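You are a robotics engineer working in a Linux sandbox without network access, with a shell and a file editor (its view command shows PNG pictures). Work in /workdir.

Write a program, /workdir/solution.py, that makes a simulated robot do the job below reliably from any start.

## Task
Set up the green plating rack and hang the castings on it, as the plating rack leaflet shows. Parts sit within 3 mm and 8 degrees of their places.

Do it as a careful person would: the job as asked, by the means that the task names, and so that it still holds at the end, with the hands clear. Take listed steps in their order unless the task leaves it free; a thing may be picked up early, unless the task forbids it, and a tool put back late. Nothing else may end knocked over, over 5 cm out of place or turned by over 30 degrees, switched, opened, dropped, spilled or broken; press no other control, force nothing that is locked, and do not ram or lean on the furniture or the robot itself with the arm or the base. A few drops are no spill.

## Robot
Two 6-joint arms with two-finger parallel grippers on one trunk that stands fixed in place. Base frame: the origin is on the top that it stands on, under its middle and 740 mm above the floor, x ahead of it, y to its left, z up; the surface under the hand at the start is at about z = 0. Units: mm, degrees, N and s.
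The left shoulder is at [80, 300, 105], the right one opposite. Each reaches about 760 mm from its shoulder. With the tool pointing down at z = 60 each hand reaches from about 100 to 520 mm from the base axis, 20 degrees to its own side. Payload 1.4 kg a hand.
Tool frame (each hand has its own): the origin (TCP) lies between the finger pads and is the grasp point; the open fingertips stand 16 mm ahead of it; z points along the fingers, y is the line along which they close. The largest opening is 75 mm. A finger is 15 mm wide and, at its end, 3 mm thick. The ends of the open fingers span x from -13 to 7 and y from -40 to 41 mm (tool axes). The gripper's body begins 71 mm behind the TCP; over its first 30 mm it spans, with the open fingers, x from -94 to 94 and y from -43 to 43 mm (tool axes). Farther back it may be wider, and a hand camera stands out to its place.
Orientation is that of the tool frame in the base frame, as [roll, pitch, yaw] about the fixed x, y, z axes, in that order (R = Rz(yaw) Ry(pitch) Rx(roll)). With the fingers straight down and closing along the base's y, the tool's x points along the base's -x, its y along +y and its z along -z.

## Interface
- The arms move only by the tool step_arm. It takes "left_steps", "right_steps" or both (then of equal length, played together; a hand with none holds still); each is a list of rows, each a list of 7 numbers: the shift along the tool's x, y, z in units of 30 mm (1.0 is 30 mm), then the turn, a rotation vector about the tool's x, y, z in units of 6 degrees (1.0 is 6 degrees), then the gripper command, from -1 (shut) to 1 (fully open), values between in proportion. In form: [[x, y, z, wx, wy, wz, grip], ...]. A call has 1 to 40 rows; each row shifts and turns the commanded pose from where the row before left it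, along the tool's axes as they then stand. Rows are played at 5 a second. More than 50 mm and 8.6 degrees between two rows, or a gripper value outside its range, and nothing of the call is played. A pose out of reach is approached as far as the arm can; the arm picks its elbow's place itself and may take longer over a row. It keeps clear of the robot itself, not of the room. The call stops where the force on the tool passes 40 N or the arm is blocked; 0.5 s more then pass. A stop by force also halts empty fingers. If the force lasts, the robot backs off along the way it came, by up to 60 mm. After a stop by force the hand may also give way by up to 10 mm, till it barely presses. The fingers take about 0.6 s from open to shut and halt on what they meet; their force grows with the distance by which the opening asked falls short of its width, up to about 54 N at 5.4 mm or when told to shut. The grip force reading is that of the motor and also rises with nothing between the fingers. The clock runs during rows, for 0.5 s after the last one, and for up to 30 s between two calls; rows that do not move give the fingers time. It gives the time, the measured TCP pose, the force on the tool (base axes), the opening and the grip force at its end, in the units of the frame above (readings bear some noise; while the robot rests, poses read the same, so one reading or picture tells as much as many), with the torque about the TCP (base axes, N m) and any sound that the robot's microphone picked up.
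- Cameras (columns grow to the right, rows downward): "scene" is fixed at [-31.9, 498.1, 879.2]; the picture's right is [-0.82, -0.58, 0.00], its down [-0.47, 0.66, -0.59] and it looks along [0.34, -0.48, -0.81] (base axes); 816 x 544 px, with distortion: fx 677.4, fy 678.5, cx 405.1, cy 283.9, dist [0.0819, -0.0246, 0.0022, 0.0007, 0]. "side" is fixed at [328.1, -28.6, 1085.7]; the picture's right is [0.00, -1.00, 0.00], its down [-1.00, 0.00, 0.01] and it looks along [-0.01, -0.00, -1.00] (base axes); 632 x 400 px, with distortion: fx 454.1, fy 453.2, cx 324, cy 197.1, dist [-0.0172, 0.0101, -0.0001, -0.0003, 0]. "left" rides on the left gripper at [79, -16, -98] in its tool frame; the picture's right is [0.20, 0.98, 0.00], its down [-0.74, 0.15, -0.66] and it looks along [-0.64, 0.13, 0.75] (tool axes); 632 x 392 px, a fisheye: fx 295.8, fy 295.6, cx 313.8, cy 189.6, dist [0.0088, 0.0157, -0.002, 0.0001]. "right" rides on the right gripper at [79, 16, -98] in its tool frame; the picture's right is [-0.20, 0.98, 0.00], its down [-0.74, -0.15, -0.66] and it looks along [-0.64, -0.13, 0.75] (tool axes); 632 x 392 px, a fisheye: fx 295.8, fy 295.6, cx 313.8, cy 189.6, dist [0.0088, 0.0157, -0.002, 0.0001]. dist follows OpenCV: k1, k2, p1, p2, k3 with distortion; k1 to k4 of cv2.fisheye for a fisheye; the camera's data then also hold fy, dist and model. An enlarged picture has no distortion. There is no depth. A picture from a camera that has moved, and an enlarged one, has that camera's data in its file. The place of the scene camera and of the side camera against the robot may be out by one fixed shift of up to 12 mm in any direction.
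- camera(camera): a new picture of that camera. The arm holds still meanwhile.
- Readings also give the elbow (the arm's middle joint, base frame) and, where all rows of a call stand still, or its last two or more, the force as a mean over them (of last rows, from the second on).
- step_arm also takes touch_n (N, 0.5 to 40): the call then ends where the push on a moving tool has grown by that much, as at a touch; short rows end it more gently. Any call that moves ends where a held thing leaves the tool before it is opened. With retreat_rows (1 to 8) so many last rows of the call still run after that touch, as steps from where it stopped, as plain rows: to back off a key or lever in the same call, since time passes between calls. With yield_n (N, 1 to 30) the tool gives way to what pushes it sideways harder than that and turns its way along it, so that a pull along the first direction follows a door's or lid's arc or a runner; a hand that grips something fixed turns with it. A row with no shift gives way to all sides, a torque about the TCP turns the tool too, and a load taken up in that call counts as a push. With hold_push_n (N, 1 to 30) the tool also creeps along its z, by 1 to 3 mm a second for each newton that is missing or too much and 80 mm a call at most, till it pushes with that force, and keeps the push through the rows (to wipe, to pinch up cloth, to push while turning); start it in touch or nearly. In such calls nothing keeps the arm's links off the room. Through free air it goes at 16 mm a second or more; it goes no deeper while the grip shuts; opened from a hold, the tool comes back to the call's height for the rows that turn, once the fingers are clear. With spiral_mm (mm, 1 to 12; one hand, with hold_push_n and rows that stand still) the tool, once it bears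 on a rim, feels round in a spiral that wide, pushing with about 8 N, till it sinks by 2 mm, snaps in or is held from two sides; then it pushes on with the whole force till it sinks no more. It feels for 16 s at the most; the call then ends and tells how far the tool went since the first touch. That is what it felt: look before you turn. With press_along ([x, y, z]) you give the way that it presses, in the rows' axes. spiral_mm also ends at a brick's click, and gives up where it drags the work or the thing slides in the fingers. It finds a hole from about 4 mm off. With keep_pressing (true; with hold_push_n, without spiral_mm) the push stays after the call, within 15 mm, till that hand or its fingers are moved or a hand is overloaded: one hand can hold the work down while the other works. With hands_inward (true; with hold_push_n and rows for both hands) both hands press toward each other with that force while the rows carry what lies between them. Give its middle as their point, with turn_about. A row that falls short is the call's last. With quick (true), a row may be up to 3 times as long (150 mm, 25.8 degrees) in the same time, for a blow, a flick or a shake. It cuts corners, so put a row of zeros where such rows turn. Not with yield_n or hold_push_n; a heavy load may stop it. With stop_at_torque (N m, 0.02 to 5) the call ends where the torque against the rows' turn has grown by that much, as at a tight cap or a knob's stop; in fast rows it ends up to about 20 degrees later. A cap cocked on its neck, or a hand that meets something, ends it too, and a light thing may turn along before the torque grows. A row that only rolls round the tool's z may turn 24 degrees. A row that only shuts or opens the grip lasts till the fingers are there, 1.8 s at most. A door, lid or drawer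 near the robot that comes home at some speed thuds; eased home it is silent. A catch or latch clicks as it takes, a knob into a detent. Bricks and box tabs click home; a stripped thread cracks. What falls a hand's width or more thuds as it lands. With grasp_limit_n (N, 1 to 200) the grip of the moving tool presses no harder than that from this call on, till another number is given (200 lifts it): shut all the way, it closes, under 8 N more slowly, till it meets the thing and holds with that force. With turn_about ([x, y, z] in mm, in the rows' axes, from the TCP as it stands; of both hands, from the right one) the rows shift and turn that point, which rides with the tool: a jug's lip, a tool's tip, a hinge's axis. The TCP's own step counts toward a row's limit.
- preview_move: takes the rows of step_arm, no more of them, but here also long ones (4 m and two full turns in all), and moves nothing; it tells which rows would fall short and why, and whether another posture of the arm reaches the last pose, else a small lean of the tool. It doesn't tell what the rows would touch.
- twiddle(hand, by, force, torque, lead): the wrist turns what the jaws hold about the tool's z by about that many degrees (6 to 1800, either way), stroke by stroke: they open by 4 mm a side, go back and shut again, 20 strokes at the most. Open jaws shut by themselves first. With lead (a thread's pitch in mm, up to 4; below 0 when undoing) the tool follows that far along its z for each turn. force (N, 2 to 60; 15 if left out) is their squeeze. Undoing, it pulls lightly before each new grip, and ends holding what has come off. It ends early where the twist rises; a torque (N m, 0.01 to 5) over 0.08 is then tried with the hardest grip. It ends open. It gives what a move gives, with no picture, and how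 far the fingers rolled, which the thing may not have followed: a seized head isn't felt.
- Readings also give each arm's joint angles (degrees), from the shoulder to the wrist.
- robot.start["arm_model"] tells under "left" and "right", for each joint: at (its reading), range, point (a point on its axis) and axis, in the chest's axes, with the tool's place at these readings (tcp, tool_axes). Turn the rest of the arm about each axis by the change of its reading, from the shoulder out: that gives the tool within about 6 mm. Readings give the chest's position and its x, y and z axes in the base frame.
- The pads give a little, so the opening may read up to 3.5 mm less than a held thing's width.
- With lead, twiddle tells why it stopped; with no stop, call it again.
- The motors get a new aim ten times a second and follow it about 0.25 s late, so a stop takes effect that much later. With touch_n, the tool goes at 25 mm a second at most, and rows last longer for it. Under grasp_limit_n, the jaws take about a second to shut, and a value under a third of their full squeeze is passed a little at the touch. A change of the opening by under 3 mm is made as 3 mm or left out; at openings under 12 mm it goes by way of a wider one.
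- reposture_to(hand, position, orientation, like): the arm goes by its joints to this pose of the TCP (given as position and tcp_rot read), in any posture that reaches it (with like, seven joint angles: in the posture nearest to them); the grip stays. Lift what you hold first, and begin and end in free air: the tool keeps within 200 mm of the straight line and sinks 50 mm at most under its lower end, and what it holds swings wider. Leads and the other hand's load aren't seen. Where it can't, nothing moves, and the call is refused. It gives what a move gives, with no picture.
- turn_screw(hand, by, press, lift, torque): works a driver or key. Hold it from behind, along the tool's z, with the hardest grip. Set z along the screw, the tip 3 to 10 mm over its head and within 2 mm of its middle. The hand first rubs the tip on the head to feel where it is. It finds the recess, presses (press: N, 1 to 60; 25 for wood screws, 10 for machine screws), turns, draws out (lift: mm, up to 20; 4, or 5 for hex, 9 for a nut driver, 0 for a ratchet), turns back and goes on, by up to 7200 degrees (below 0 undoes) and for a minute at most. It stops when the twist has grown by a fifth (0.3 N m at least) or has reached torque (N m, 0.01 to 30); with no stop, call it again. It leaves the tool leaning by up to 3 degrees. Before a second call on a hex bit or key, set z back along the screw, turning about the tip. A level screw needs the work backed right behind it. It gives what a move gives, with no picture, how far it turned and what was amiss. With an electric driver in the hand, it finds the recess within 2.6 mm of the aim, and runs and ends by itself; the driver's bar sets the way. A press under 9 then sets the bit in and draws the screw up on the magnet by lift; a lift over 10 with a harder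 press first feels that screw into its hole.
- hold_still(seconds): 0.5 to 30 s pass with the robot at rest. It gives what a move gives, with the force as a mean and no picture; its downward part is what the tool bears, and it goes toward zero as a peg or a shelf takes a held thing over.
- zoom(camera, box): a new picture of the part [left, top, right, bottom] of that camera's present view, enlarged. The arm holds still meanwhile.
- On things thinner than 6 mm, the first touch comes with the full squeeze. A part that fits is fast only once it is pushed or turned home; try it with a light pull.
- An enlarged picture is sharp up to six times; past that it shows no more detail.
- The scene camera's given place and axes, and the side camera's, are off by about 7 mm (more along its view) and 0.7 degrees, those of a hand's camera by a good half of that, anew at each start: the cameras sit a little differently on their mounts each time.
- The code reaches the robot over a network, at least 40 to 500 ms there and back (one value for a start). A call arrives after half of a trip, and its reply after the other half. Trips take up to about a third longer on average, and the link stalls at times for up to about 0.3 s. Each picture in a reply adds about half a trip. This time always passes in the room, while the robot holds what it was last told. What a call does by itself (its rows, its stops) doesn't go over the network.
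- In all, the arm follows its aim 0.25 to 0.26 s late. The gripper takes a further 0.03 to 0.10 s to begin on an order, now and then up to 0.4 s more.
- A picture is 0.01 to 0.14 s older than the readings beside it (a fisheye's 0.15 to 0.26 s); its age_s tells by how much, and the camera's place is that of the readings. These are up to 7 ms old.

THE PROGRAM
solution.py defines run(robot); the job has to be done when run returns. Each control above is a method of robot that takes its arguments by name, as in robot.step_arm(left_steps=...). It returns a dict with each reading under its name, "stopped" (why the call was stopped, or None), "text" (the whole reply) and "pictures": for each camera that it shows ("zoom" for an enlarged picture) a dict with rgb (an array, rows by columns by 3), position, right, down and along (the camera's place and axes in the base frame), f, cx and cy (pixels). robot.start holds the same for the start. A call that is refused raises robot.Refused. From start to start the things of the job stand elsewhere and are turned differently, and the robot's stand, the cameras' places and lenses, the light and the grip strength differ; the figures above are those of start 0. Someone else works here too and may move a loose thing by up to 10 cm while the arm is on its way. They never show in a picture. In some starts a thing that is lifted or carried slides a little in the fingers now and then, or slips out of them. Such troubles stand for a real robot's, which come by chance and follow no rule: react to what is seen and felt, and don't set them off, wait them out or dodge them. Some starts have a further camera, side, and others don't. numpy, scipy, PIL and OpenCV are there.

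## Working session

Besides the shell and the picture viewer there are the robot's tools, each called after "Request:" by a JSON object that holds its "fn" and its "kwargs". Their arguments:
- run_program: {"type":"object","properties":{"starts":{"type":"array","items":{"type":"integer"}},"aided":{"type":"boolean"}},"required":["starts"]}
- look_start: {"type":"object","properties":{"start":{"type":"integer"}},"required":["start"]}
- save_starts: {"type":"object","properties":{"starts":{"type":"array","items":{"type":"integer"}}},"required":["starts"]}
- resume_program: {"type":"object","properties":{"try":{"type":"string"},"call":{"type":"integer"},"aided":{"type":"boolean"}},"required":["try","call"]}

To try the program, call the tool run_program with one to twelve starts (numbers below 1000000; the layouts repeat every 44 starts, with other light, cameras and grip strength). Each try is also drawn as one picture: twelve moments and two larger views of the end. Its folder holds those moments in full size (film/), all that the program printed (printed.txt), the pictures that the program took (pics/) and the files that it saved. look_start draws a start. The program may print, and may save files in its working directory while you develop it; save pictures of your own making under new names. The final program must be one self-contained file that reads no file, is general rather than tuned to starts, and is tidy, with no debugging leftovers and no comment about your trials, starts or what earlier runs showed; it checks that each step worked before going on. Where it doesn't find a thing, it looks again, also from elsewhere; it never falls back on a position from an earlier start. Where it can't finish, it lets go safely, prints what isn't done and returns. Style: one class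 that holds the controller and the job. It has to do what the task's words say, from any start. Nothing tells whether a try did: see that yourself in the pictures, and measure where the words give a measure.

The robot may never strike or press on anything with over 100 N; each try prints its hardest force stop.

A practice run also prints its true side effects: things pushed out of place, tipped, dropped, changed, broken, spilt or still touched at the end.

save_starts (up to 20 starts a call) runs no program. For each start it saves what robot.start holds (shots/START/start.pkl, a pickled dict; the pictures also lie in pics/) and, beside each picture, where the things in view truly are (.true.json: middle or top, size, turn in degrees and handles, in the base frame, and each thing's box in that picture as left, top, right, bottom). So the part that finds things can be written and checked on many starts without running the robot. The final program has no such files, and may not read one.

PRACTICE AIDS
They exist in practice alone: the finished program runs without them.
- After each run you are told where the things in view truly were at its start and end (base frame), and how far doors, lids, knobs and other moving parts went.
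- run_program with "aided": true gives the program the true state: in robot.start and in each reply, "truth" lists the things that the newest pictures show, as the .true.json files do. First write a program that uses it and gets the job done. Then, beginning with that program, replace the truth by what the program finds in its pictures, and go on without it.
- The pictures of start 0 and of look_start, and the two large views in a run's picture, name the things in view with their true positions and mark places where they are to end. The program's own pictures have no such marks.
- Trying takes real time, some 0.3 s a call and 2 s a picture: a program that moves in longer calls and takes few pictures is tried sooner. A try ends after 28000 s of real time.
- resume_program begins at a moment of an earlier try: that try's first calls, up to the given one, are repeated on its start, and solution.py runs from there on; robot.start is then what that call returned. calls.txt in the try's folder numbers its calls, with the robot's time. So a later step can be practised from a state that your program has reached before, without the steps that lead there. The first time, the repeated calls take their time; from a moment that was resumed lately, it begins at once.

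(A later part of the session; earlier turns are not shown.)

```bash
cd /workdir && cat src/p2.py && cat v.py && cat src/dbg.txt
```

```text
# ---------------------------------------------------------------- fitting shapes to pictures
# A view is a picture without distortion: rgb, f, centre, the camera's pose, and a mask of what the robot hides.

EDGE_STRENGTH = {'green': .03, 'copper': .035, 'gold': .035, 'silver': .014, 'pale': .02, 'dark': .03}
BLEED = 1.  # pixels by which blur and glare may make a whole outline fatter or thinner
GOOD_SCORE = {'green': .5, 'copper': .42, 'gold': .45, 'silver': .42}


def pixels(view, local):
    return local[..., :2] / np.maximum(local[..., 2:], 1) * view.f + view.centre


def project(view, points):
    return pixels(view, apply(inv(view.pose), points))


def ground(view, pixel, height):
    """Where the ray through a pixel is at that height."""
    ray = view.pose[:3, :3] @ np.r_[pixel - view.centre, view.f]
    return view.pose[:3, 3] + ray * (height - view.pose[2, 3]) / min(ray[2], -1e-3)


def sample(image, at, outside=0):
    return cv2.remap(image, at.astype(np.float32), None, cv2.INTER_LINEAR, borderValue=outside)


def clipped(hull, level):
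    """The part of a hull in which `level`, given at its corners, is positive."""
    keep = level > 0
    if keep.all() or not keep.any():
        return hull[keep]
    shares = level[keep] / (level[keep] - level[~keep, None])
    return np.unique(np.vstack([hull[keep], *(hull[keep] + (hull[~keep, None] - hull[keep]) * shares[..., None])]), axis=0)


def paint(view, hulls, pose=np.eye(4), mask=None, before=None):
    """Marks the pixels that these hulls cover, optionally only with what is nearer than the point `before`."""
    mask = np.zeros(view.rgb.shape[:2], np.uint8) if mask is None else mask
    limit = np.array([0, 0, 1e5]) if before is None else apply(inv(view.pose), before)
    for hull in apply(inv(view.pose) @ pose, hulls):
        hull = clipped(hull, hull[:, 2] - 15)
        hull = clipped(hull, (limit - hull) @ limit)
        if len(hull):
            cv2.fillConvexPoly(mask, cv2.convexHull((8 * pixels(view, hull)).round().astype(np.int32)), 1, cv2.LINE_8, 3)
    return mask


def grown(mask, by):
    return cv2.dilate(mask, np.ones((2 * int(by) + 1,) * 2, np.uint8))


def tint(view, colour):
    """A picture that is the brighter the more a pixel has of this colour."""
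    if colour not in view.cache:
        red, green, blue = cv2.split(cv2.GaussianBlur(view.rgb.astype(np.float32), (0, 0), .9))
        if colour == 'green':
            value = (green - np.maximum(red, blue)) / (green + 30)
        elif colour in ('copper', 'gold'):
            value = (red - blue) / (red + blue + 25)
        elif colour == 'silver':
            value = np.log(red + green + blue + 90) + 2 * (blue - red) / (red + blue + 100)
        else:
            value = np.log(red + green + blue + 90) * (-1 if colour == 'dark' else 1)
        view.cache[colour] = value
    return view.cache[colour]


def colour_response(view, colour, at, normals):
    """How well the picture shows, at each pixel in `at`, an edge of that colour with that row's normal (1: just)."""
    if ('slope', colour) not in view.cache:
        value = tint(view, colour) / (-8 * EDGE_STRENGTH[colour])
        view.cache['slope', colour] = np.dstack([cv2.Sobel(value, -1, 1, 0), cv2.Sobel(value, -1, 0, 1)])
    slope = sample(view.cache['slope', colour], at)
    nx, ny = normals.astype(np.float32).T[:, :, None]
    across, along = slope[..., 0] * nx + slope[..., 1] * ny, slope[..., 1] * nx - slope[..., 0] * ny
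    return (abs(across) if colour == 'silver' else across) - .8 * abs(along)


def edge_response(view, shape, points, at, normals):
    """The same for the edges at these points of a shape."""
    response, bare = colour_response(view, shape.colour, at, normals), points[:, 0] < shape.coloured_from
    if bare.any():
        response[bare] = colour_response(view, 'silver', at[bare], normals[bare])
    return response


def outline(view, shape, pose, hidden):
    """The visible points of a shape's outline: in its own frame, as pixels, with their outward normals."""
    to_camera = inv(view.pose) @ pose
    edges = np.vstack([shape.edges, shape.edges])
    rays = unit(edges[:, :3] - inv(to_camera)[:3, 3])
    normals = unit(np.cross(edges[:, 3:6], rays)) * np.repeat([[1], [-1]], len(shape.edges), 0)
    keep = np.ones(len(edges), bool)
    for limit in (edges[:, 6:9], edges[:, 9:12]):
        glancing = shape.sheen * (edges[:, 12] > .4) * ((rays * limit).sum(1) > 0)
        keep &= (normals * limit).sum(1) >= glancing
    points = (edges[:, :3] + normals * edges[:, 12:])[keep]
    normals = unit(normals[keep] @ to_camera[:2, :3].T)
    local = apply(to_camera, points)
    at = pixels(view, local)
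    keep = np.nonzero((local[:, 2] > 20) & (at > 5).all(1) & (at < np.subtract(hidden.shape[::-1], 6)).all(1))[0]
    covered = paint(view, shape.hulls, pose, hidden.copy())
    for step in (1.7, 3.5):
        probe = (at[keep] + step * normals[keep]).round().astype(int)
        keep = keep[covered[probe[:, 1], probe[:, 0]] == 0]
    return points[keep], at[keep], normals[keep]


def sensitivity(view, pose, points, normals):
    """How far each point's pixel moves along its normal for a small motion of the shape."""
    to_camera = inv(view.pose) @ pose
    local = apply(to_camera, points)
    rows = np.c_[normals, -(normals * local[:, :2]).sum(1) / local[:, 2]] * view.f / local[:, 2:] @ to_camera[:3, :3]
    return np.c_[rows, np.radians(np.cross(points, rows))]


def slide(view, shape, pose, cov, hidden):
    """Moves a pose, within what its covariance allows, by the shift in the picture that suits its outline best."""
    points, at, normals = outline(view, shape, pose, hidden)
    if len(points) < 12:
        return 0., pose
    moves = sensitivity(view, pose, np.tile(points.mean(0), (2, 1)), np.eye(2))
    blur = moves @ cov @ moves.T + np.eye(2)
    reach = np.minimum(np.ceil(1.5 * np.sqrt(np.diag(blur))), 45)
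    shifts = 2 * np.mgrid[-reach[0]:reach[0] + 1, -reach[1]:reach[1] + 1].transpose(1, 2, 0)
    some = slice(None, None, 1 + len(at) // 160)
    motions = cov @ moves.T @ inv(blur) @ shifts.reshape(-1, 2).T
    moved = np.dstack([sensitivity(view, pose, points[some], np.tile(axis, (len(at[some]), 1))).astype(np.float32)
                       @ motions.astype(np.float32) for axis in np.eye(2)])
    response = edge_response(view, shape, points[some], at[some, None].astype(np.float32) + moved, normals[some])
    score = cv2.GaussianBlur(np.clip(response, 0, 1.5).mean(0).reshape(shifts.shape[:2]), (0, 0), .8)
    score = score * np.exp(-.03 * (shifts @ inv(blur) * shifts).sum(-1))
    return score.max(), pose @ frame(*motions[:, score.argmax()])


def nearest_edges(view, shape, points, at, normals, reach):
    """For each outline pixel, how far along its normal the likeliest edge lies, and whether there is one."""
    steps = np.arange(-reach - 1., reach + 2)
    response = edge_response(view, shape, points, at[:, None] + steps[:, None] * normals[:, None], normals)
    before, here, after = response[:, :-2], response[:, 1:-1], response[:, 2:]
    merit = ((here >= before) & (here > after) & (here > 1)) * np.sqrt(abs(here)) * np.exp(-(steps[1:-1] / reach) ** 2)
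    best = np.arange(len(at)), merit.argmax(1)
    bend = np.minimum(before[best] - 2 * here[best] + after[best], -1e-6)
    return steps[1:-1][best[1]] + np.clip((before[best] - after[best]) / (2 * bend), -.5, .5), merit[best] > 0


def fit(view, shape, guess, cov, hidden, reaches=(12, 9, 7, 5, 4, 3), start=None):
    """Fits a shape's pose to a view.  The score is the share of its visible outline that lies on an edge."""
    pose = slide(view, shape, guess, cov, hidden)[1] if start is None else start
    prior = information = inv(cov)
    for reach in reaches:
        points, at, normals = outline(view, shape, pose, hidden)
        count = len(points)
        if count < 12:
            return Bag(pose=guess, cov=cov, score=0., count=count)
        offsets, found = nearest_edges(view, shape, points, at, normals, reach)
        points, normals, targets = points[found], normals[found], (at + offsets[:, None] * normals)[found]
        for _ in range(3):
            misses = ((targets - project(view, apply(pose, points))) * normals).sum(1)
            weights = (3 / reach) ** 2 / (1 + (4 * misses / reach) ** 2) / 2
            rows = sensitivity(view, pose, points, normals)
            rows -= weights @ rows / (weights.sum() + BLEED ** -2)
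            information = rows.T @ (rows * weights[:, None]) + prior
            pull = rows.T @ (weights * misses) - prior @ twist(inv(guess) @ pose)
            pose = pose @ frame(*np.linalg.solve(information, pull))
    return Bag(pose=pose, cov=inv(information), score=(abs(misses) < 1.5).sum() / count, count=count)


def best_fit(view, shape, guesses, sigmas, hidden):
    """The best fit from several guesses, each uncertain by `sigmas` in upright axes."""
    starts = []
    for guess in guesses:
        cov = spread(sigmas, inv(guess) @ frame(*guess[:3, 3]))
        starts.append((*slide(view, shape, guess, cov, hidden), guess, cov))
    starts.sort(key=lambda start: -start[0])
    fits = [fit(view, shape, guess, cov, hidden, start=pose) for _, pose, guess, cov in starts[:4]]
    return max(fits, key=lambda found: found.score * found.count / (found.count + 30))


def likeliest(fits, colour):
    """The first of these fits unless a later one is clearly better; None if none is good."""
    best = Bag(score=-1.)
    for found in fits:
        if found.score > best.score + .12 or found.score > GOOD_SCORE[colour] > best.score:
            best = found
        if best.score > GOOD_SCORE[colour] + .12:
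            break
    return best if best.score > GOOD_SCORE[colour] else None


def support(view, shape, pose, hidden):
    """How strongly the picture shows a shape's outline just where it is."""
    points, at, normals = outline(view, shape, pose, hidden)
    if len(at) < 8:
        return 0.
    near = at[:, None] + np.arange(-1.5, 1.6)[:, None] * normals[:, None]
    return np.clip(edge_response(view, shape, points, near, normals).max(1), 0, 2).mean()


def rack_guesses(view):
    """Level poses at which the rack's frame covers the most green."""
    blur = 4 * view.f / max(250, norm(view.pose[:3, 3] - [350, 0, 100]))
    green = cv2.resize((tint(view, 'green') > .12).astype(np.uint8), None, fx=.5, fy=.5)
    green = cv2.morphologyEx(green, cv2.MORPH_TOPHAT, np.ones((2 * int(2.5 * blur) + 1,) * 2, np.uint8))
    nearness = np.pad(np.exp(-np.square(cv2.distanceTransform(1 - green, cv2.DIST_L2, 3) / blur)), 1)
    places = np.mgrid[150:600:9., -500:500:9., 0:1].reshape(3, -1).T
    to_camera, guesses = inv(view.pose), []
    for yaw in range(0, 360, 6):
        points = apply(to_camera @ frame(rz=yaw), SHAPES['frame'].balls[::7, :3])
        at = pixels(view, points + (places @ to_camera[:3, :3].T)[:, None]) / 2 + 1.5
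        at = np.clip(at, 0, np.subtract(nearness.shape[::-1], 1)).astype(int)
        score = nearness[at[..., 1], at[..., 0]].mean(1)
        guesses.append((score.max(), frame(*places[score.argmax()], rz=yaw)))
    return [pose for _, pose in sorted(guesses, key=lambda guess: -guess[0])[:4]]


def table_and_clutter(view):
    """The pixels that show the bare table, something light or coloured on it, and plain surfaces of another colour."""
    smooth = cv2.GaussianBlur(np.dstack([tint(view, 'pale'), 4 * tint(view, 'copper'), tint(view, 'green')]), (0, 0), 1.)
    slope = np.sqrt((cv2.Sobel(smooth, -1, 1, 0) ** 2 + cv2.Sobel(smooth, -1, 0, 1) ** 2).sum(-1)) / 8
    near = (paint(view, [CORNERS * [180, 380, 0] + [270, 0, 0]]) > 0) & (view.hidden == 0)
    calm = (slope < max(.011, 1.8 * np.median(slope[near]))) & (view.hidden == 0)
    off = smooth - np.median(smooth[near & calm], 0)
    light, colour = off[..., 0], norm(off[..., 1:], axis=-1)
    labels, count = ndimage.label(ndimage.binary_opening(calm & (colour < .13) & (abs(light) < .42), np.ones((5, 5))))
    typical = np.bincount(labels[(light > -.15) & (colour < .06)], minlength=count + 1)
    table = (typical > 80) & (typical > .25 * np.bincount(labels.ravel()))
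    bare = ndimage.binary_dilation(table[labels] & (labels > 0), iterations=2)
    return bare, ~bare & ((light > -.1) | (colour > .1) & (light > -.35)), calm & (colour > .1)


def blobs(view, mask, height):
    """The patches of a mask as they would lie at that height: middle, heading, length, width and mean colour."""
    count, labels, stats, _ = cv2.connectedComponentsWithStats(
        cv2.morphologyEx(mask.astype(np.uint8), cv2.MORPH_CLOSE, np.ones((3, 3), np.uint8)))
    for label in range(1, count):
        if stats[label, cv2.CC_STAT_AREA] < 20:
            continue
        rows, columns = np.nonzero(labels == label)
        rays = np.c_[np.c_[columns, rows] - view.centre, np.full(len(rows), view.f)] @ view.pose[:3, :3].T
        if (unit(rays)[:, 2] > -.3).any():
            continue
        spots = view.pose[:2, 3] + rays[:, :2] * (height - view.pose[2, 3]) / rays[:, 2:]
        middle, sides, angle = cv2.minAreaRect(spots.astype(np.float32))
        yield Bag(middle=np.r_[middle, height], heading=angle + 90 * (sides[1] > sides[0]), length=max(sides),
                  width=min(sides), rgb=view.rgb[rows, columns].mean(0))

"""v.py run fit-numbers... | who=NAME | view=N | map"""
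from dv import *
def rundir(r):
    a=str(r).split('.');return glob.glob(f'/workdir/runs/{int(a[0]):03d}_'+('start'+a[1] if a[1:] else '*'))[0]
def load(r):
    D=pickle.load(open(rundir(r)+'/dbg.pkl','rb'))
    if 'obs' not in D: D['obs']=[o for p in sorted(glob.glob(rundir(r)+'/obs*.pkl')) for o in pickle.load(open(p,'rb'))]
    return D
def fitview(D,n):
    f=D['fits'][n];v=getview(D,f['v']);v.pose=f['cam'];return f,v,cv2.imdecode(f['hidden'],0),{**SHAPES,'cbar':CLOSE_UPS['bar']}.get(f['kind']) or (hand_shape(75.) if f['kind']=='dark' else SHAPES['frame'])
def fitim(D,n,S):
    f,v,h,sh=fitview(D,n);return over(v,[(sh,f['pose'])],S,hidden=h,txt=f"#{n} {f['who']} {f['score']:.2f}")
def getview(D,i):
    o=D['obs'][i];return Bag(name=o['name'],rgb=cv2.imdecode(o['jpg'],1),f=o['f'],centre=o['centre'],pose=o['pose'],cache={},hidden=cv2.imdecode(o['hidden'],0),id=i)
def job(D):
    j=object.__new__(PlatingRackJob);vars(j).update(D['st']);return j
def mapim(j,z=2):
    d=j.clutter_depth;im=np.dstack([(d>0)*np.where(j.clutter_tall,200,110)+30]*3).astype(np.uint8);im=cv2.resize(im,None,fx=z,fy=z,interpolation=0)
    for t in j.things:
        for H in apply(t.pose,SHAPES[t.kind].hulls): cv2.fillConvexPoly(im,cv2.convexHull(((H[:,:2]-MAP_LOW)[:,::-1]/MAP_CELL*z).astype(np.int32)),{'green':(0,200,0),'pale':(90,60,60),'silver':(255,255,255)}.get(SHAPES[t.kind].colour,(0,140,255)))
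    return im[::-1,::-1].copy()
if __name__=='__main__':
    ims=[];S=400;N=4
    for a in sys.argv[1:]:
        if a[0]=='r' and a[1].isdigit(): D=load(a[1:])
        elif a[0]=='s' and a[1:].isdigit(): S=int(a[1:]);N=1600//S
        elif a=='map': m=mapim(job(D));ims.append(cv2.resize(m,None,fx=S/800,fy=S/800,interpolation=cv2.INTER_AREA))
        elif a[0]=='v': ims.append(over(getview(D,int(a[1:])),[],S,txt=a))
        else:
            F=[int(a)] if a.isdigit() else range(*map(int,a.split(':'))) if ':' in a else [n for n,f in enumerate(D['fits']) if a in f['who']+' '+f['kind']]
            ims+=[fitim(D,n,S) for n in F]
    show(ims,min(N,len(ims)))
def fullview(r,D,i,pxmm,T=None,cam=None):
    o=D['obs'][i];p=sorted(glob.glob(rundir(r)+'/pics/*zoom*.png'),key=lambda s:int(s.split('/')[-1].split('_')[0]))[i];rgb=cv2.imread(p)[...,::-1];v=getview(D,i);k=rgb.shape[1]/v.rgb.shape[1];J=json.load(open(p[:-4]+'.json'))
    k=min(1,pxmm*norm(T[:3,3]-cam[:3,3])/J['f']);w=mkview(dict(J,rgb=np.ascontiguousarray(rgb)),cam,k);w.hidden=cv2.resize(v.hidden,w.rgb.shape[1::-1],interpolation=0);w.name=v.name;return w

# ---- development logging
import pickle,time,sys,traceback,os
np.set_printoptions(suppress=True,linewidth=200,precision=2)
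LOG=open('log.txt','w');T0=time.time();D=Bag(near=0,tc=0,tm={},rack=None,n=0,calls=0,t=0,fits=[],obs=[],mv=[])
_print=print
def L(*a): _print(f'[{D.calls} {D.t:.0f}s/{time.time()-T0:.0f}]',*a,file=LOG,flush=True)
def print(*a): L('PRINT',*a)
class Spy:
    def __init__(s,r): s.r=r;s.start=r.start;s.Refused=r.Refused
    def __getattr__(s,n):
        def f(**k):
            t0=time.time();r=getattr(s.r,n)(**k);D.tm[n]=D.tm.get(n,0)+np.array([1,time.time()-t0]);D.calls+=1;D.t=r.get('t',D.t)
            for t in r.get('truth') or []:
                if 'frame' in t['name'] and D.rack and t!=D.rack: L('!! RACK MOVED',t['centre'],t['yaw'],t['tilt'])
            if r.get('truth'): D.tc=D.calls;D.truth=r['truth'];D.rack=next((t for t in D.truth if 'frame' in t['name']),D.rack)
            if n!='zoom':
                D.last=r;ex=[l for l in r['text'].split('\n') if not l.startswith(('left_','right_','t:','chest','left joints','right joints','every row','stops so far'))]
                if ex: L('  text',n,ex)
            return r
        return f
_fit,_best=fit,best_fit
def rec(view,shape,r,hidden,guess,cov):
    who=next(n for i in range(2,9) if (n:=sys._getframe(i).f_code.co_name) not in('<genexpr>','tipped','likeliest','fit','best_fit'));k=next((k for k,s in [*SHAPES.items(),('cbar',CLOSE_UPS['bar'])] if s is shape),shape.colour);n=len(D.fits)
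    L(f'  fit#{n} {who} {k} v{view.id}{view.name} sc {r.score:.2f} n{r.count}',twist(inv(guess)@r.pose) if cov is not None else np.r_[r.pose[:3,3],heading(r.pose)].round(1))
    D.fits.append(dict(v=view.id,kind=k,who=who,pose=r.pose,guess=guess,cov=cov,cam=view.pose.copy(),score=r.score,count=r.count,hidden=cv2.imencode('.png',hidden)[1]))
def fit(view,shape,guess,cov,hidden,*a,**k):
    r=_fit(view,shape,guess,cov,hidden,*a,**k)
    if 'start' not in k and sys._getframe(1).f_code.co_name!='remeasure': rec(view,shape,r,hidden,guess,cov)
    return r
def best_fit(view,shape,guesses,sig,hidden):
    r=_best(view,shape,guesses,sig,hidden);rec(view,shape,r,hidden,guesses,None);return r
def truly(seat):
    if not D.rack or seat.kind=='hook': return ''
    S=frame(*D.rack['centre'][:2],rz=D.rack['yaw']+90)@seat.pose@frame(-11*(seat.kind=='bar'))
    c=[np.r_[apply(inv(S),t['centre']),(t['yaw']-D.rack['yaw']+90)%180-90,t.get('tilt',0)] for t in D.truth if t['name'].endswith(seat.kind)]
    return 'TRUE '+str(min(c,key=lambda e:norm(e[:3])).round(1)) if c else ''
class Dbg(PlatingRackJob):
    def take_view(s,*a):
        v=super().take_view(*a);v.id=D.n;D.n+=1
        D.obs.append(dict(name=v.name,jpg=cv2.imencode('.jpg',v.rgb,[1,90,cv2.IMWRITE_JPEG_SAMPLING_FACTOR,cv2.IMWRITE_JPEG_SAMPLING_FACTOR_444])[1],f=v.f,centre=v.centre,pose=v.pose,hidden=cv2.imencode('.png',v.hidden)[1],call=D.calls));return v
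    def sight_rack(s,arm,*a):
        v=super().sight_rack(arm,*a);D.mv.append(('rack',arm.name,arm.q,arm.aim,arm.play,inv(s.rack.pose)@v.pose,arm.mount));L('  rack',s.errors[-3:],'trim',twist(arm.trim));return v
    def drive(s,arm,path,pace=30.,free=True):
        q0,a0=arm.q,arm.aim;super().drive(arm,path,pace,free);D.mv.append(('drive',arm.name,q0,a0,np.array(path),arm.aim,arm.q,pace,free))
    def settle(s,arm,target,about,tol,*a,**k):
        e=lambda:twist(inv(about)@s.tool_pose(arm)@inv(target)@about);e0=e();c=D.calls;super().settle(arm,target,about,tol,*a,**k);L('  settle',D.calls-c,e0.round(1),'->',e().round(1),'F',D.last[arm.name+'_force'])
    def plan(s,seat):
        p=super().plan(seat)
        if p: L('  ->',p.arm.name,p.thing.pose[:3,3].round(),'grasp',twist(p.grasp.pose).round(),'via',p.via is not None and (p.via[:3,3].round(),round(heading(p.via))),round(p.cost,1))
        return p
    def inspect(s,arm,seat):
        super().inspect(arm,seat);seat.kind in RADIUS or L('  MISS',seat.kind,(inv(seat.pose)@seat.thing.on_rack)[:3,3].round(1),np.round(s.seat_miss(seat),1),'yaw %.0f'%((heading(seat.thing.on_rack)+90)%180-90),truly(seat))
    def set_grip(s,arm,o): super().set_grip(arm,o);L('  grip',o,arm.opening,truly(D.seat) if o and s.busy and D.near else '')
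    def bring(s,arm,p,*a,**k):
        r=super().bring(arm,p,*a,**k);D.near=1;D.lm=(s.held_miss(arm,p).round(1),truly(D.seat))
        if not r: L('  BLOCKED',*D.lm,'F',D.last[arm.name+'_force'])
        return r
    def touch_down(s,arm,t):
        r=super().touch_down(arm,t);L('  TOUCH %.1f'%r,twist(inv(t)@s.tool_pose(arm)).round(1),'F',D.last[arm.name+'_force']);return r
    def let_go(s,arm):
        if D.near: L('  before',*D.lm)
        super().let_go(arm)
    def remeasure(s,t,views):
        r=super().remeasure(t,views);t.sc=r.score
        for v in views: D.fits.append(dict(v=v.id,kind=t.kind,who='review',pose=r.pose,guess=t.pose,cov=None,cam=v.pose.copy(),score=r.score,count=r.count,hidden=cv2.imencode('.png',s.masked_for(v,t))[1]))
        return r
    def review(s):
        super().review()
        if D.tc<D.calls-2: s.set_grip(s.arms[0],s.arms[0].grip)
        for t in s.seats:
            if t.thing and (t.kind==D.seat.kind or not s.is_done(t)): L('  REVIEW',t.kind,(inv(t.pose)@t.thing.on_rack)[:3,3].round(1),'%.0f'%s.seat_miss(t)[1],'yaw %.0f s%.2f'%((heading(t.thing.on_rack)+90)%180-90,t.thing.sc),truly(t))
    def sight_at_rack(s,arm,t,*a):
        r=super().sight_at_rack(arm,t,*a)
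        if arm.held: L('  seen',r,(inv(D.seat.pose)@inv(s.rack.pose)@t.pose)[:3,3].round(1),truly(D.seat))
        return r
    def sight_part(s,arm,t,*a):
        r=super().sight_part(arm,t,*a);c=[x['centre']+[x['yaw'],x.get('tilt',0)] for x in getattr(D,'truth',[]) if x['name'].endswith(t.kind)]
        if c: L('  is',min(c,key=lambda x:norm(x[:3]-t.pose[:3,3])))
        return r
    def work_on(s,seat):
        D.seat=seat;D.near=0;super().work_on(seat)
    def recover(s):
        D.bad=getattr(D,'bad',0)+1
        if D.bad>MAXBAD or sum(len(a.bumps) for a in s.arms)>2: raise KeyError('enough')
        super().recover()
    def dump(s):
        st={k:v for k,v in vars(s).items() if k not in('robot','lenses')}
        for v in s.overviews: v.cache={}
        for k in range(0,len(D.obs),200): pickle.dump(D.obs[k:k+200],open(f'obs{k:04d}.pkl','wb'))
        pickle.dump(dict(fits=D.fits,mv=D.mv,st=st,truth=getattr(D,'truth',None)),open('dbg.pkl','wb'))
def traced(name):
    f=getattr(Dbg,name)
    def g(s,*a,**k):
        L(name,*[getattr(x,'name',None) or getattr(x,'kind','') for x in a if isinstance(x,Bag)])
        try: return f(s,*a,**k)
        except Setback as e: L('!!',name,e);raise
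    setattr(Dbg,name,g)
for n in('find_rack','calibrate_arm','survey','travel','pick','seat_part','set_down','recover','plan','inspect','turn_hook','take_out','shift_casting','review'):
    if hasattr(Dbg,n): traced(n)
def run(robot):
    if NOSIDE: robot.start['pictures'].pop('side',None)
    j=Dbg(Spy(robot))
    try: main(j)
    except Exception: L(traceback.format_exc());_print(traceback.format_exc()[-90:])
    finally: L('TIME',D.tm);j.dump();sys.stdout.write(' '.join(f'{s.kind[0]}{"%.1f/%.0f"%j.seat_miss(s) if s.thing else "-"}' for s in j.seats))
```

```bash
cd /workdir && cat src/p4.py
```

```text
    # ------------------------------------------------------------ looking

    def camera_pose(self, name):
        if name in self.fixed:
            return self.fixed[name]
        arm = self.arms[name == 'right']
        return self.tool_pose(arm) @ arm.mount

    def raw_pixels(self, name, points):
        """Where points lie in a camera's own, distorted picture, and which of them are inside it."""
        lens, local = self.lenses[name], apply(inv(self.camera_pose(name)), points)
        local[:, 2] = np.maximum(local[:, 2], norm(local[:, :2], axis=1) / (1.1 if name in self.fixed else 5))
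        matrix = np.array([[lens['f'], 0, lens['cx']], [0, lens.get('fy', lens['f']), lens['cy']], [0, 0, 1.]])
        dist = np.array(lens.get('dist', np.zeros(5)), float)
        model = cv2.fisheye if len(dist) == 4 else cv2
        at = model.projectPoints(local[:, None], np.zeros(3), np.zeros(3), matrix, dist)[0][:, 0]
        return at, ((at > 0) & (at < lens['rgb'].shape[1::-1])).all(1)

    def take_view(self, name, middle, size, focal_limit=np.inf):
        """An enlarged picture of that part of the camera's own."""
        whole = np.array(self.lenses[name]['rgb'].shape[1::-1])
        largest = whole if name in self.fixed else whole[[1, 1]]
        size = largest * np.clip((size / largest).max(), whole[0] / 6 / largest[0], 1)
        corner = np.clip(middle - size / 2, 0, whole - size)
        picture = self.robot.zoom(camera=name, box=[int(v) for v in (*corner, *(corner + size))])['pictures']['zoom']
        scale = min(1., focal_limit / picture['f'])
        view = Bag(name=name, rgb=cv2.resize(picture['rgb'], None, fx=scale, fy=scale, interpolation=cv2.INTER_AREA),
                   f=picture['f'] * scale, centre=(np.array([picture['cx'], picture['cy']]) + .5) * scale - .5,
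                   pose=self.camera_pose(name), cache={})
        view.hidden = self.robot_mask(view)
        return view

    def robot_mask(self, view, postures=None):
        """What the robot covers in a view, as it stands or with these arms, joint readings and tool poses."""
        postures = postures or [(arm, arm.q, self.tool_pose(arm)) for arm in self.arms]
        balls = np.vstack([MAST] + [self.body_balls(arm, q, tool, 0, 0) for arm, q, tool in postures if arm.name != view.name])
        balls = balls[(balls[:, 3] > 15) & (apply(inv(view.pose), balls[:, :3])[:, 2] > balls[:, 3])]
        mask = paint(view, balls[:, None, :3] + balls[:, None, 3:] * 1.15 * unit([*CORNERS, *np.eye(3), *-np.eye(3)]))
        for arm, _, tool in postures:
            mask |= grown(paint(view, hand_shape(arm.opening).hulls, tool), 1.5 + view.f / norm((tool - view.pose)[:3, 3]))
        return mask

    def look_at(self, name, points, margin, detail=5):
        """A view of these points and so many mm around them, with at most `detail` pixels a mm."""
        at, inside = self.raw_pixels(name, points)
        if not inside.any():
            inside[:] = True
        distance = np.median(norm(np.asarray(points)[inside] - self.camera_pose(name)[:3, 3], axis=1))
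        low, high = at[inside].min(0), at[inside].max(0)
        return self.take_view(name, (low + high) / 2, high - low + 2 * margin * self.lenses[name]['f'] / distance,
                              detail * distance)

    def wide_views(self, name):
        width, height = self.lenses[name]['rgb'].shape[1::-1]
        middles = [width / 2] if name in self.fixed else [.37 * width, .63 * width]
        return [self.take_view(name, np.array([x, height / 2]), np.array([width, height])) for x in middles]

    def masked(self, view, *shown, margin=2):
        """What the robot and the known things, other than the tray and those `shown`, cover in a view."""
        mask = np.zeros_like(view.hidden)
        for thing in self.things:
            if thing.kind != 'tray' and all(thing is not x for x in shown):
                paint(view, SHAPES[thing.kind].hulls, thing.pose, mask)
        return grown(mask, margin) | view.hidden

    def masked_for(self, view, part):
        """What hides a part in a view, or would be taken for it."""
        mask, colour = np.zeros_like(view.hidden), SHAPES[part.kind].colour
        for thing in self.things:
            if thing is not part:
                shape = SHAPES[thing.kind]
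                alike = colour == shape.colour or {colour, shape.colour} == {'copper', 'gold'}
                paint(view, shape.hulls, thing.pose, mask, None if alike else part.pose[:3, 3])
        return grown(mask, 2) | view.hidden

    def carry_along(self):
        """Brings up to date the poses of the rack, of what is on it and of what the hands hold."""
        self.rack.pose = frame(*self.errors[-3:-1], rz=self.errors[-1])
        for thing in self.things:
            if thing.seat:
                thing.pose = self.rack.pose @ thing.on_rack
        for arm in self.arms:
            if arm.held:
                arm.held.pose = self.tool_pose(arm) @ arm.hold

    # ------------------------------------------------------------ the rack as a gauge

    def doubt_rack(self, shift, turn):
        self.errors_cov[-3:, -3:] += np.diag(np.square([shift, shift, turn]))

    def move_rack_to(self, pose):
        self.errors[-3:] = *pose[:2, 3], heading(pose)
        self.doubt_rack(8, 2)
        self.carry_along()

    def find_rack(self):
        """Looks for the frame anywhere on the table."""
        for left, right in ((75, 0), (30, 0), (75, 50)):
            self.park(self.arms[0], left)
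            self.park(self.arms[1], right)
            for name in self.fixed:
                wide = self.wide_views(name)[0]
                guesses = rack_guesses(wide)
                view = self.look_at(name, apply(guesses[0], SHAPES['frame'].balls[:, :3]), 40)
                found = best_fit(view, SHAPES['frame'], guesses, [9, 9, 9, .7, .7, 4], view.hidden)
                if found.score > .5 and found.count > 300:
                    self.move_rack_to(found.pose)
                    return
        raise Setback('the rack is not to be seen')

    def gauge_shape(self):
        """The frame together with the bars that sit in it."""
        frame_shape, bar = SHAPES['frame'], SHAPES['bar']
        shifts = [thing.seat.pose[:3, 3] for thing in self.seated('bar')]
        edges = bar.edges[abs(bar.edges[:, 1]) < 96][::2]
        return union([Bag(edges=frame_shape.edges, hulls=frame_shape.hulls, boxes=[])]
                     + [Bag(edges=edges + np.r_[shift, np.zeros(10)], hulls=bar.hulls + shift, boxes=[])
                        for shift in shifts], 'green')

    def sight_rack(self, arm, near=None):
        """Measures the rack with a hand's camera, which corrects both the rack's pose and the arm's errors."""
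        arm.trim = np.eye(4)
        self.carry_along()
        points, lens = apply(self.rack.pose, SHAPES['frame'].balls[:, :3]), self.lenses[arm.name]
        if near is None:
            at, inside = self.raw_pixels(arm.name, points)
            column = np.clip(at[inside, 0].mean() - lens['cx'], -70, 70) if inside.any() else 0
            view = self.take_view(arm.name, np.array([lens['cx'] + column, lens['cy']]), np.full(2, np.inf))
        else:
            view = self.look_at(arm.name, np.vstack([points[norm(points - near, axis=1) < 135], near + 25 * CORNERS]), 8)
        shape = self.gauge_shape()

        def seen(errors):
            return inv(self.tool_pose(arm, errors=errors) @ arm.mount) @ frame(*errors[-3:-1], rz=errors[-1])

        before = self.errors.copy(), self.errors_cov.copy()
        for doubt, noise in (((.2, .05), .4), ((1, .3), 1.2), ((6, 2), 1.2), (None, 1.2)):
            if doubt:
                self.doubt_rack(*doubt)
            else:
                self.move_rack_to(best_fit(view, shape, rack_guesses(view), [6, 6, 2, .5, .5, 4],
                                           view.hidden).pose)
            back = inv(seen(self.errors))
            rows = np.array([twist(back @ seen(self.errors + nudge)) / .05 for nudge in .05 * np.eye(len(self.errors))]).T
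            cov = rows @ self.errors_cov @ rows.T + spread([noise] * 3 + [noise / 3] * 3, back)
            found = fit(view, shape, self.rack.pose, cov, self.masked(view, self.rack, *self.seated('bar')),
                        (20, 15, 11, 8, 6, 4, 3, 3))
            change = twist(inv(self.rack.pose) @ found.pose)
            if found.score > .55 and found.count > 40 and change @ inv(cov) @ change < 30:
                gain = self.errors_cov @ rows.T @ inv(cov)
                self.errors += gain @ change
                self.errors_cov -= gain @ (cov - found.cov) @ gain.T
                self.carry_along()
                view.pose = self.rack.pose @ inv(found.pose) @ view.pose
                arm.trim = inv(self.tool_pose(arm)) @ view.pose @ inv(arm.mount)
                self.carry_along()
                return view
        self.errors, self.errors_cov = before
        self.carry_along()
        raise Setback(f'the {arm.name} hand does not see the rack where it was')

    def sight_fingers(self, arm):
        """Measures how a hand's camera sits on it."""
        shape, tool = hand_shape(arm.opening), self.tool_pose(arm)
        view = self.look_at(arm.name, apply(tool, shape.edges[:, :3]), 13)
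        carry, nothing = carrier(arm.mount), np.zeros_like(view.hidden)
        cov = carry @ arm.mount_cov @ carry.T
        loose = cov + spread([.2, .2, .6, .05, .05, .05], arm.mount)
        starts = [slide(view, shape, tool @ frame(*depth * arm.mount[:3, 2]), loose, nothing)
                  for depth in np.linspace(-4.5, 4.5, 15) * np.sqrt(arm.mount_cov[2, 2])]
        found = fit(view, shape, tool, loose, nothing, (16, 12, 9, 7, 5, 4, 3), max(starts, key=lambda start: start[0])[1])
        if found.score > .6:
            gain = cov @ inv(loose)
            arm.mount = inv(frame(*gain @ twist(inv(tool) @ found.pose))) @ arm.mount
            arm.mount_cov = inv(carry) @ (cov - gain @ (loose - found.cov) @ gain.T) @ inv(carry).T

    def viewpoints(self, arm):
        """Postures, well clear of everything and unlike each other, from which a hand sees the whole rack."""
        others = self.robot_balls([self.other(arm)])
        rng, middle, good = np.random.default_rng(0), apply(self.rack.pose, [0, 0, 110]), []
        for q in rng.uniform([-75, -22, 70, 25, -45, -80], [75, 25, 125, 82, 45, 80], (2500, 6)):
            tool = self.tool_pose(arm, q)
            seen = apply(inv(tool @ arm.mount), middle)
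            if 230 < norm(seen) < 430 and (abs(seen[:2] / seen[2] - [0, -.15]) < [.45, .25]).all() and seen[2] > 0:
                balls = self.body_balls(arm, q, tool, 75)
                sideways = abs(balls[:, 1] - (middle[1] + 300 * arm.side) / 2).max() - abs(middle[1] - 300 * arm.side) / 2
                if balls[:, 2].min() > 105 and sideways < 90 and balls[:, 0].max() < middle[0] + 30 \
                        and self.gap(balls, others - [0, 0, 0, 20], enough=45) >= 45:
                    good.append(q)
        chosen = sorted(good, key=lambda q: norm(q - arm.q))[:1]
        while good and len(chosen) < 7:
            chosen.append(max(good, key=lambda q: min(norm(q - taken) for taken in chosen)))
        return chosen

    def calibrate_arm(self, arm):
        sightings = 0
        for q in self.viewpoints(arm):
            try:
                self.travel(arm, q, 75)
                if arm.mount_cov[2, 2] > .5 ** 2:
                    self.sight_fingers(arm)
                self.sight_rack(arm)
                sightings += 1
            except Setback as setback:
                print(setback)
            if sightings == 5:
                break
        self.park(arm)

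    def gauged_view(self, name):
        """A fixed camera's view of the rack, with the camera's pose measured against it; None if that fails."""
        view = self.look_at(name, apply(self.rack.pose, SHAPES['frame'].balls[:, :3]), 30)
        cov = spread([8, 8, 10, .6, .6, .6], inv(self.rack.pose) @ view.pose)
        found = fit(view, self.gauge_shape(), self.rack.pose, cov, self.masked(view, self.rack, *self.seated('bar')))
        view.pose = self.rack.pose @ inv(found.pose) @ view.pose
        return view if found.score > .5 and found.count > 200 else None

    # ------------------------------------------------------------ finding the loose parts

    def loose(self, kind):
        return [thing for thing in self.things if thing.kind == kind and not thing.seat]

    def seated(self, kind):
        return [thing for thing in self.things if thing.kind == kind and thing.seat]

    def missing(self, kind):
        return sum(seat.kind == kind for seat in self.seats) - sum(thing.kind == kind for thing in self.things)

    def note(self, kind, pose):
        self.things.append(Bag(kind=kind, pose=pose, seat=None, on_rack=None))

    def forget(self, thing):
        self.things = [other for other in self.things if other is not thing]
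        self.in_doubt = True
        if thing.seat:
            thing.seat.thing = None

    def top_under(self, point):
        """The height of the tray, of the rack's plate or of the table at a point."""
        tops = [(tray.pose, [80, 76], 12.) for tray in self.loose('tray')] + [(self.rack.pose, [85, 125], 4.)]
        return next((top for pose, half, top in tops if (abs(apply(inv(pose), point)[:2]) < half).all()), 0.)

    def identify(self, view, kind, blob):
        """The pose in which a part of this kind explains a patch best."""
        shape, hidden, top = SHAPES[kind], self.masked(view), self.top_under(blob.middle)
        pixel, guesses = project(view, blob.middle), []
        if kind == 'bar':
            spare = max(0, 231 - blob.length) / 2
            turns = [frame(rz=blob.heading + 90) @ frame(y=shift) for shift in {0, -spare, spare}]
        else:
            turns = [frame(rz=yaw) for yaw in range(0, 360 if kind == 'hook' else 180, 15)]
        for number, rest in enumerate(resting(kind)):
            in_slot = kind in RADIUS and number == 0 and top == 12
            for turn in turns[:1] if kind in RADIUS and number else turns:
                pose = frame(z=5 if in_slot else top) @ turn @ rest
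                middle = pose[:3, :3] @ shape.edges[:, :3].mean(0) + [0, 0, pose[2, 3]]
                guesses.append(frame(*(ground(view, pixel, middle[2]) - middle)) @ pose)
        found = best_fit(view, shape, guesses, [4, 4, 1, 1.5, 1.5, 3 if kind == 'bar' else 9], hidden)
        if kind == 'bar':
            turned = frame(*found.pose[:3, 3], rz=180) @ frame(*-found.pose[:3, 3]) @ found.pose
            found.pose = max(found.pose, turned, key=lambda pose: support(view, SHAPES['prongs'], pose, hidden))
        return found

    def tray_guesses(self, wide):
        """Where the tray may be, going by its gold hoops or else by where it was last."""
        gold = [blob.middle for blob in self.warm_blobs(wide) if blob.gold]
        gold = np.array([at for at in gold if sum(norm(at - other) < 135 for other in gold) > 2])
        if len(gold) < 3:
            return [slide(wide, SHAPES['tray'], tray.pose @ frame(rz=turn), spread([50, 50, .1, .1, .1, .1]),
                          self.masked(wide))[1] for tray in self.loose('tray') for turn in range(-30, 31, 6)]
        along = np.linalg.svd(gold - gold.mean(0))[2][0]
        middle = ground(wide, project(wide, gold.mean(0)), 22) * [1, 1, 0]
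        return [frame(*middle, rz=np.degrees(np.arctan2(along[1], along[0])) + flip) @ frame(shift, 4)
                for flip in (0, 180) for shift in (0, -20, 20)]

    def find_tray(self, wide):
        """Finds the tray and the hoops that stand in its slots."""
        guesses = self.tray_guesses(wide)
        if not guesses:
            return
        view = self.look_at(wide.name, np.vstack([apply(guess, SHAPES['tray'].hulls[0]) for guess in guesses]), 12)
        found = best_fit(view, SHAPES['tray'], guesses, [3, 3, .7, .2, .2, 3], self.masked(view))
        if found.score < .35:
            return
        ways = [found.pose, found.pose @ frame(rz=180)]
        if not self.loose('tray'):
            self.note('tray', max(ways, key=lambda way: sum(support(view, SHAPES[kind], way @ slot, view.hidden)
                                                            for kind, slot in TRAY_SLOTS)))
        tray = self.loose('tray')[0]
        tray.pose = max(ways, key=lambda way: way[:, 0] @ tray.pose[:, 0])
        for kind, slot in TRAY_SLOTS:
            guess = tray.pose @ slot
            if self.missing(kind) > 0 and all(norm((hoop.pose - guess)[:3, 3]) > 15 for hoop in self.loose(kind)):
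                found = fit(view, SHAPES[kind], guess, spread([1, 1.5, .7, .1, .1, .1]), self.masked(view))
                if found.score > .35 and found.count > 40:
                    self.note(kind, found.pose)

    def warm_blobs(self, wide):
        found = [blob for blob in blobs(wide, (tint(wide, 'copper') > .22) & (self.masked(wide) == 0), 10)
                 if 14 < blob.length < 110]
        for blob in found:
            red, green, blue = blob.rgb
            blob.hue = (green - blue) / (red - blue)
            blob.gold = blob.hue > .56
        return [blob for blob in found if blob.hue > .18]

    def find_parts(self, wide):
        """Adds the parts that a wide view shows and that are not known yet."""
        if self.missing('medium hoop') or self.missing('large hoop'):
            self.find_tray(wide)
        self.map_clutter()
        green = (tint(wide, 'green') > .14) & (self.masked(wide, margin=3) == 0)
        leads = [(blob, ['bar']) for blob in blobs(wide, green, 9) if 110 < blob.length < 300 and blob.width < 60]
        leads += [(blob, ['medium hoop'] if blob.gold else ['ring', 'hook']) for blob in self.warm_blobs(wide)]
        for blob, kinds in sorted(leads, key=lambda lead: self.clutter_at(lead[0].middle)):
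            if not any(self.missing(kind) for kind in kinds) or self.clutter_at(blob.middle) > 22:
                continue
            ends = apply(frame(*blob.middle, rz=blob.heading), CORNERS * [blob.length / 2, blob.width / 2, 0])
            view = self.look_at(wide.name, ends, 35)
            kind, found = max(((kind, self.identify(view, kind, blob)) for kind in kinds), key=lambda x: x[1].score)
            whole = len(outline(view, SHAPES[kind], found.pose, np.zeros_like(view.hidden))[0])
            if found.score > .62 and found.count > .6 * whole and self.missing(kind):
                self.note(kind, found.pose)

    def clutter_at(self, point):
        """How deep a point lies within things that are not the job's."""
        cell = np.round((point[:2] - MAP_LOW) / MAP_CELL).astype(int)
        return self.clutter_depth[tuple(cell)] if ((cell >= 0) & (cell < self.clutter_depth.shape)).all() else np.inf

    def seen_cells(self, masks):
        return np.any([sample(np.uint8(mask), project(view, MAP_CELLS)) > 0 for view, mask in zip(self.overviews, masks)], 0)

    def map_walls(self):
        """Takes a wall to stand wherever the bare table is seen to end at a wide, plain surface."""
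        bare = ndimage.binary_opening(self.seen_cells(view.bare for view in self.overviews), np.ones((5, 5)))
        plain = ndimage.binary_opening(self.seen_cells(view.plain for view in self.overviews), np.ones((13, 13)))
        sides = ConvexHull(np.vstack([HOME_GROUND, MAP_CELLS[bare][:, :2]])).equations
        beyond = MAP_CELLS[..., :2] @ sides[:, :2].T + sides[:, 2]
        strips = np.where(abs(beyond.max(-1) - 90) < 80, beyond.argmax(-1), -1)
        self.walls = sides[[plain[strips == k].sum() > .15 * (strips == k).sum() for k in range(len(sides))]]

    def map_clutter(self):
        """Maps where no fixed camera sees the bare table: leaflets, walls and whatever else stands about."""
        self.map_walls()
        for view in self.overviews:
            paint(view, [CORNERS * [88, 128, 5]], self.rack.pose, view.known)
            for thing in self.things:
                view.known |= grown(paint(view, SHAPES[thing.kind].hulls, thing.pose), 4)
        bare = self.seen_cells(view.bare for view in self.overviews)
        self.open_table = ndimage.binary_erosion(ndimage.binary_closing(bare, np.ones((8, 8))), iterations=2)
        taken = self.seen_cells(view.taken & (view.known == 0) for view in self.overviews)
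        clutter = cv2.morphologyEx((taken & ~bare).astype(np.uint8), cv2.MORPH_OPEN, np.ones((2, 2), np.uint8))
        clutter = ndimage.binary_fill_holes(cv2.morphologyEx(clutter, cv2.MORPH_CLOSE, np.ones((5, 5), np.uint8)))
        clutter = ndimage.binary_opening(clutter, np.ones((4, 4)))
        if clutter.any():
            inside = ndimage.distance_transform_edt(clutter) * MAP_CELL
            outside, nearest = ndimage.distance_transform_edt(~clutter, return_indices=True)
            labels = ndimage.label(clutter)[0]
            self.clutter_depth = inside - outside * MAP_CELL
            self.clutter_tall = np.isin(labels, labels[inside > 36])[tuple(nearest)] & (MAP_CELLS[..., 0] > 130)

    def overview(self, name):
        """A fixed camera's whole view, which is kept for the map."""
        wide = self.wide_views(name)[0]
        wide.bare, wide.taken, wide.plain = table_and_clutter(wide)
        wide.known = wide.hidden.copy()
        self.overviews = self.overviews[-5:] + [wide]
        return wide

    def survey(self):
        """Looks afresh, from one stance of the arms after another, until every loose part is known."""
        self.things = [thing for thing in self.things if thing.seat or thing.kind not in PARTS]
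        self.overviews, self.in_doubt = [], False
        stances = [(75, 0, self.fixed), (-45, 45, [*self.fixed, 'left', 'right']), (0, 0, ['left', 'right', *self.fixed]),
                   (-75, 75, ['left', 'right']), (40, -40, ['left', 'right', *self.fixed])]
        for left, right, names in stances:
            self.park(self.arms[0], left)
            self.park(self.arms[1], right)
            wides = {name: [self.overview(name)] for name in names if name in self.fixed}
            for name in names:
                for wide in wides.get(name) or self.wide_views(name):
                    self.find_parts(wide)
                    if not any(self.missing(kind) for kind in PARTS):
                        self.map_clutter()
                        return

    def raise_arm(self, arm):
        self.get_in_step(arm)
        self.sight_fingers(arm)
        self.drive(arm, [arm.q + [0, -22, 0, 0, 0, 0], PARKED - [0, 0, 15, 0, 0, 0], PARKED])

    def get_ready(self):
        """Finds the rack, and calibrates the arms and the cameras on it."""
        for name in self.fixed:
            self.overview(name)
        self.map_walls()
        self.find_rack()
        self.things = [self.rack]
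        for arm in self.arms:
            self.calibrate_arm(arm)
        self.park(self.arms[0], 75)
        for name in self.fixed:
            if view := self.gauged_view(name):
                self.fixed[name] = view.pose
```

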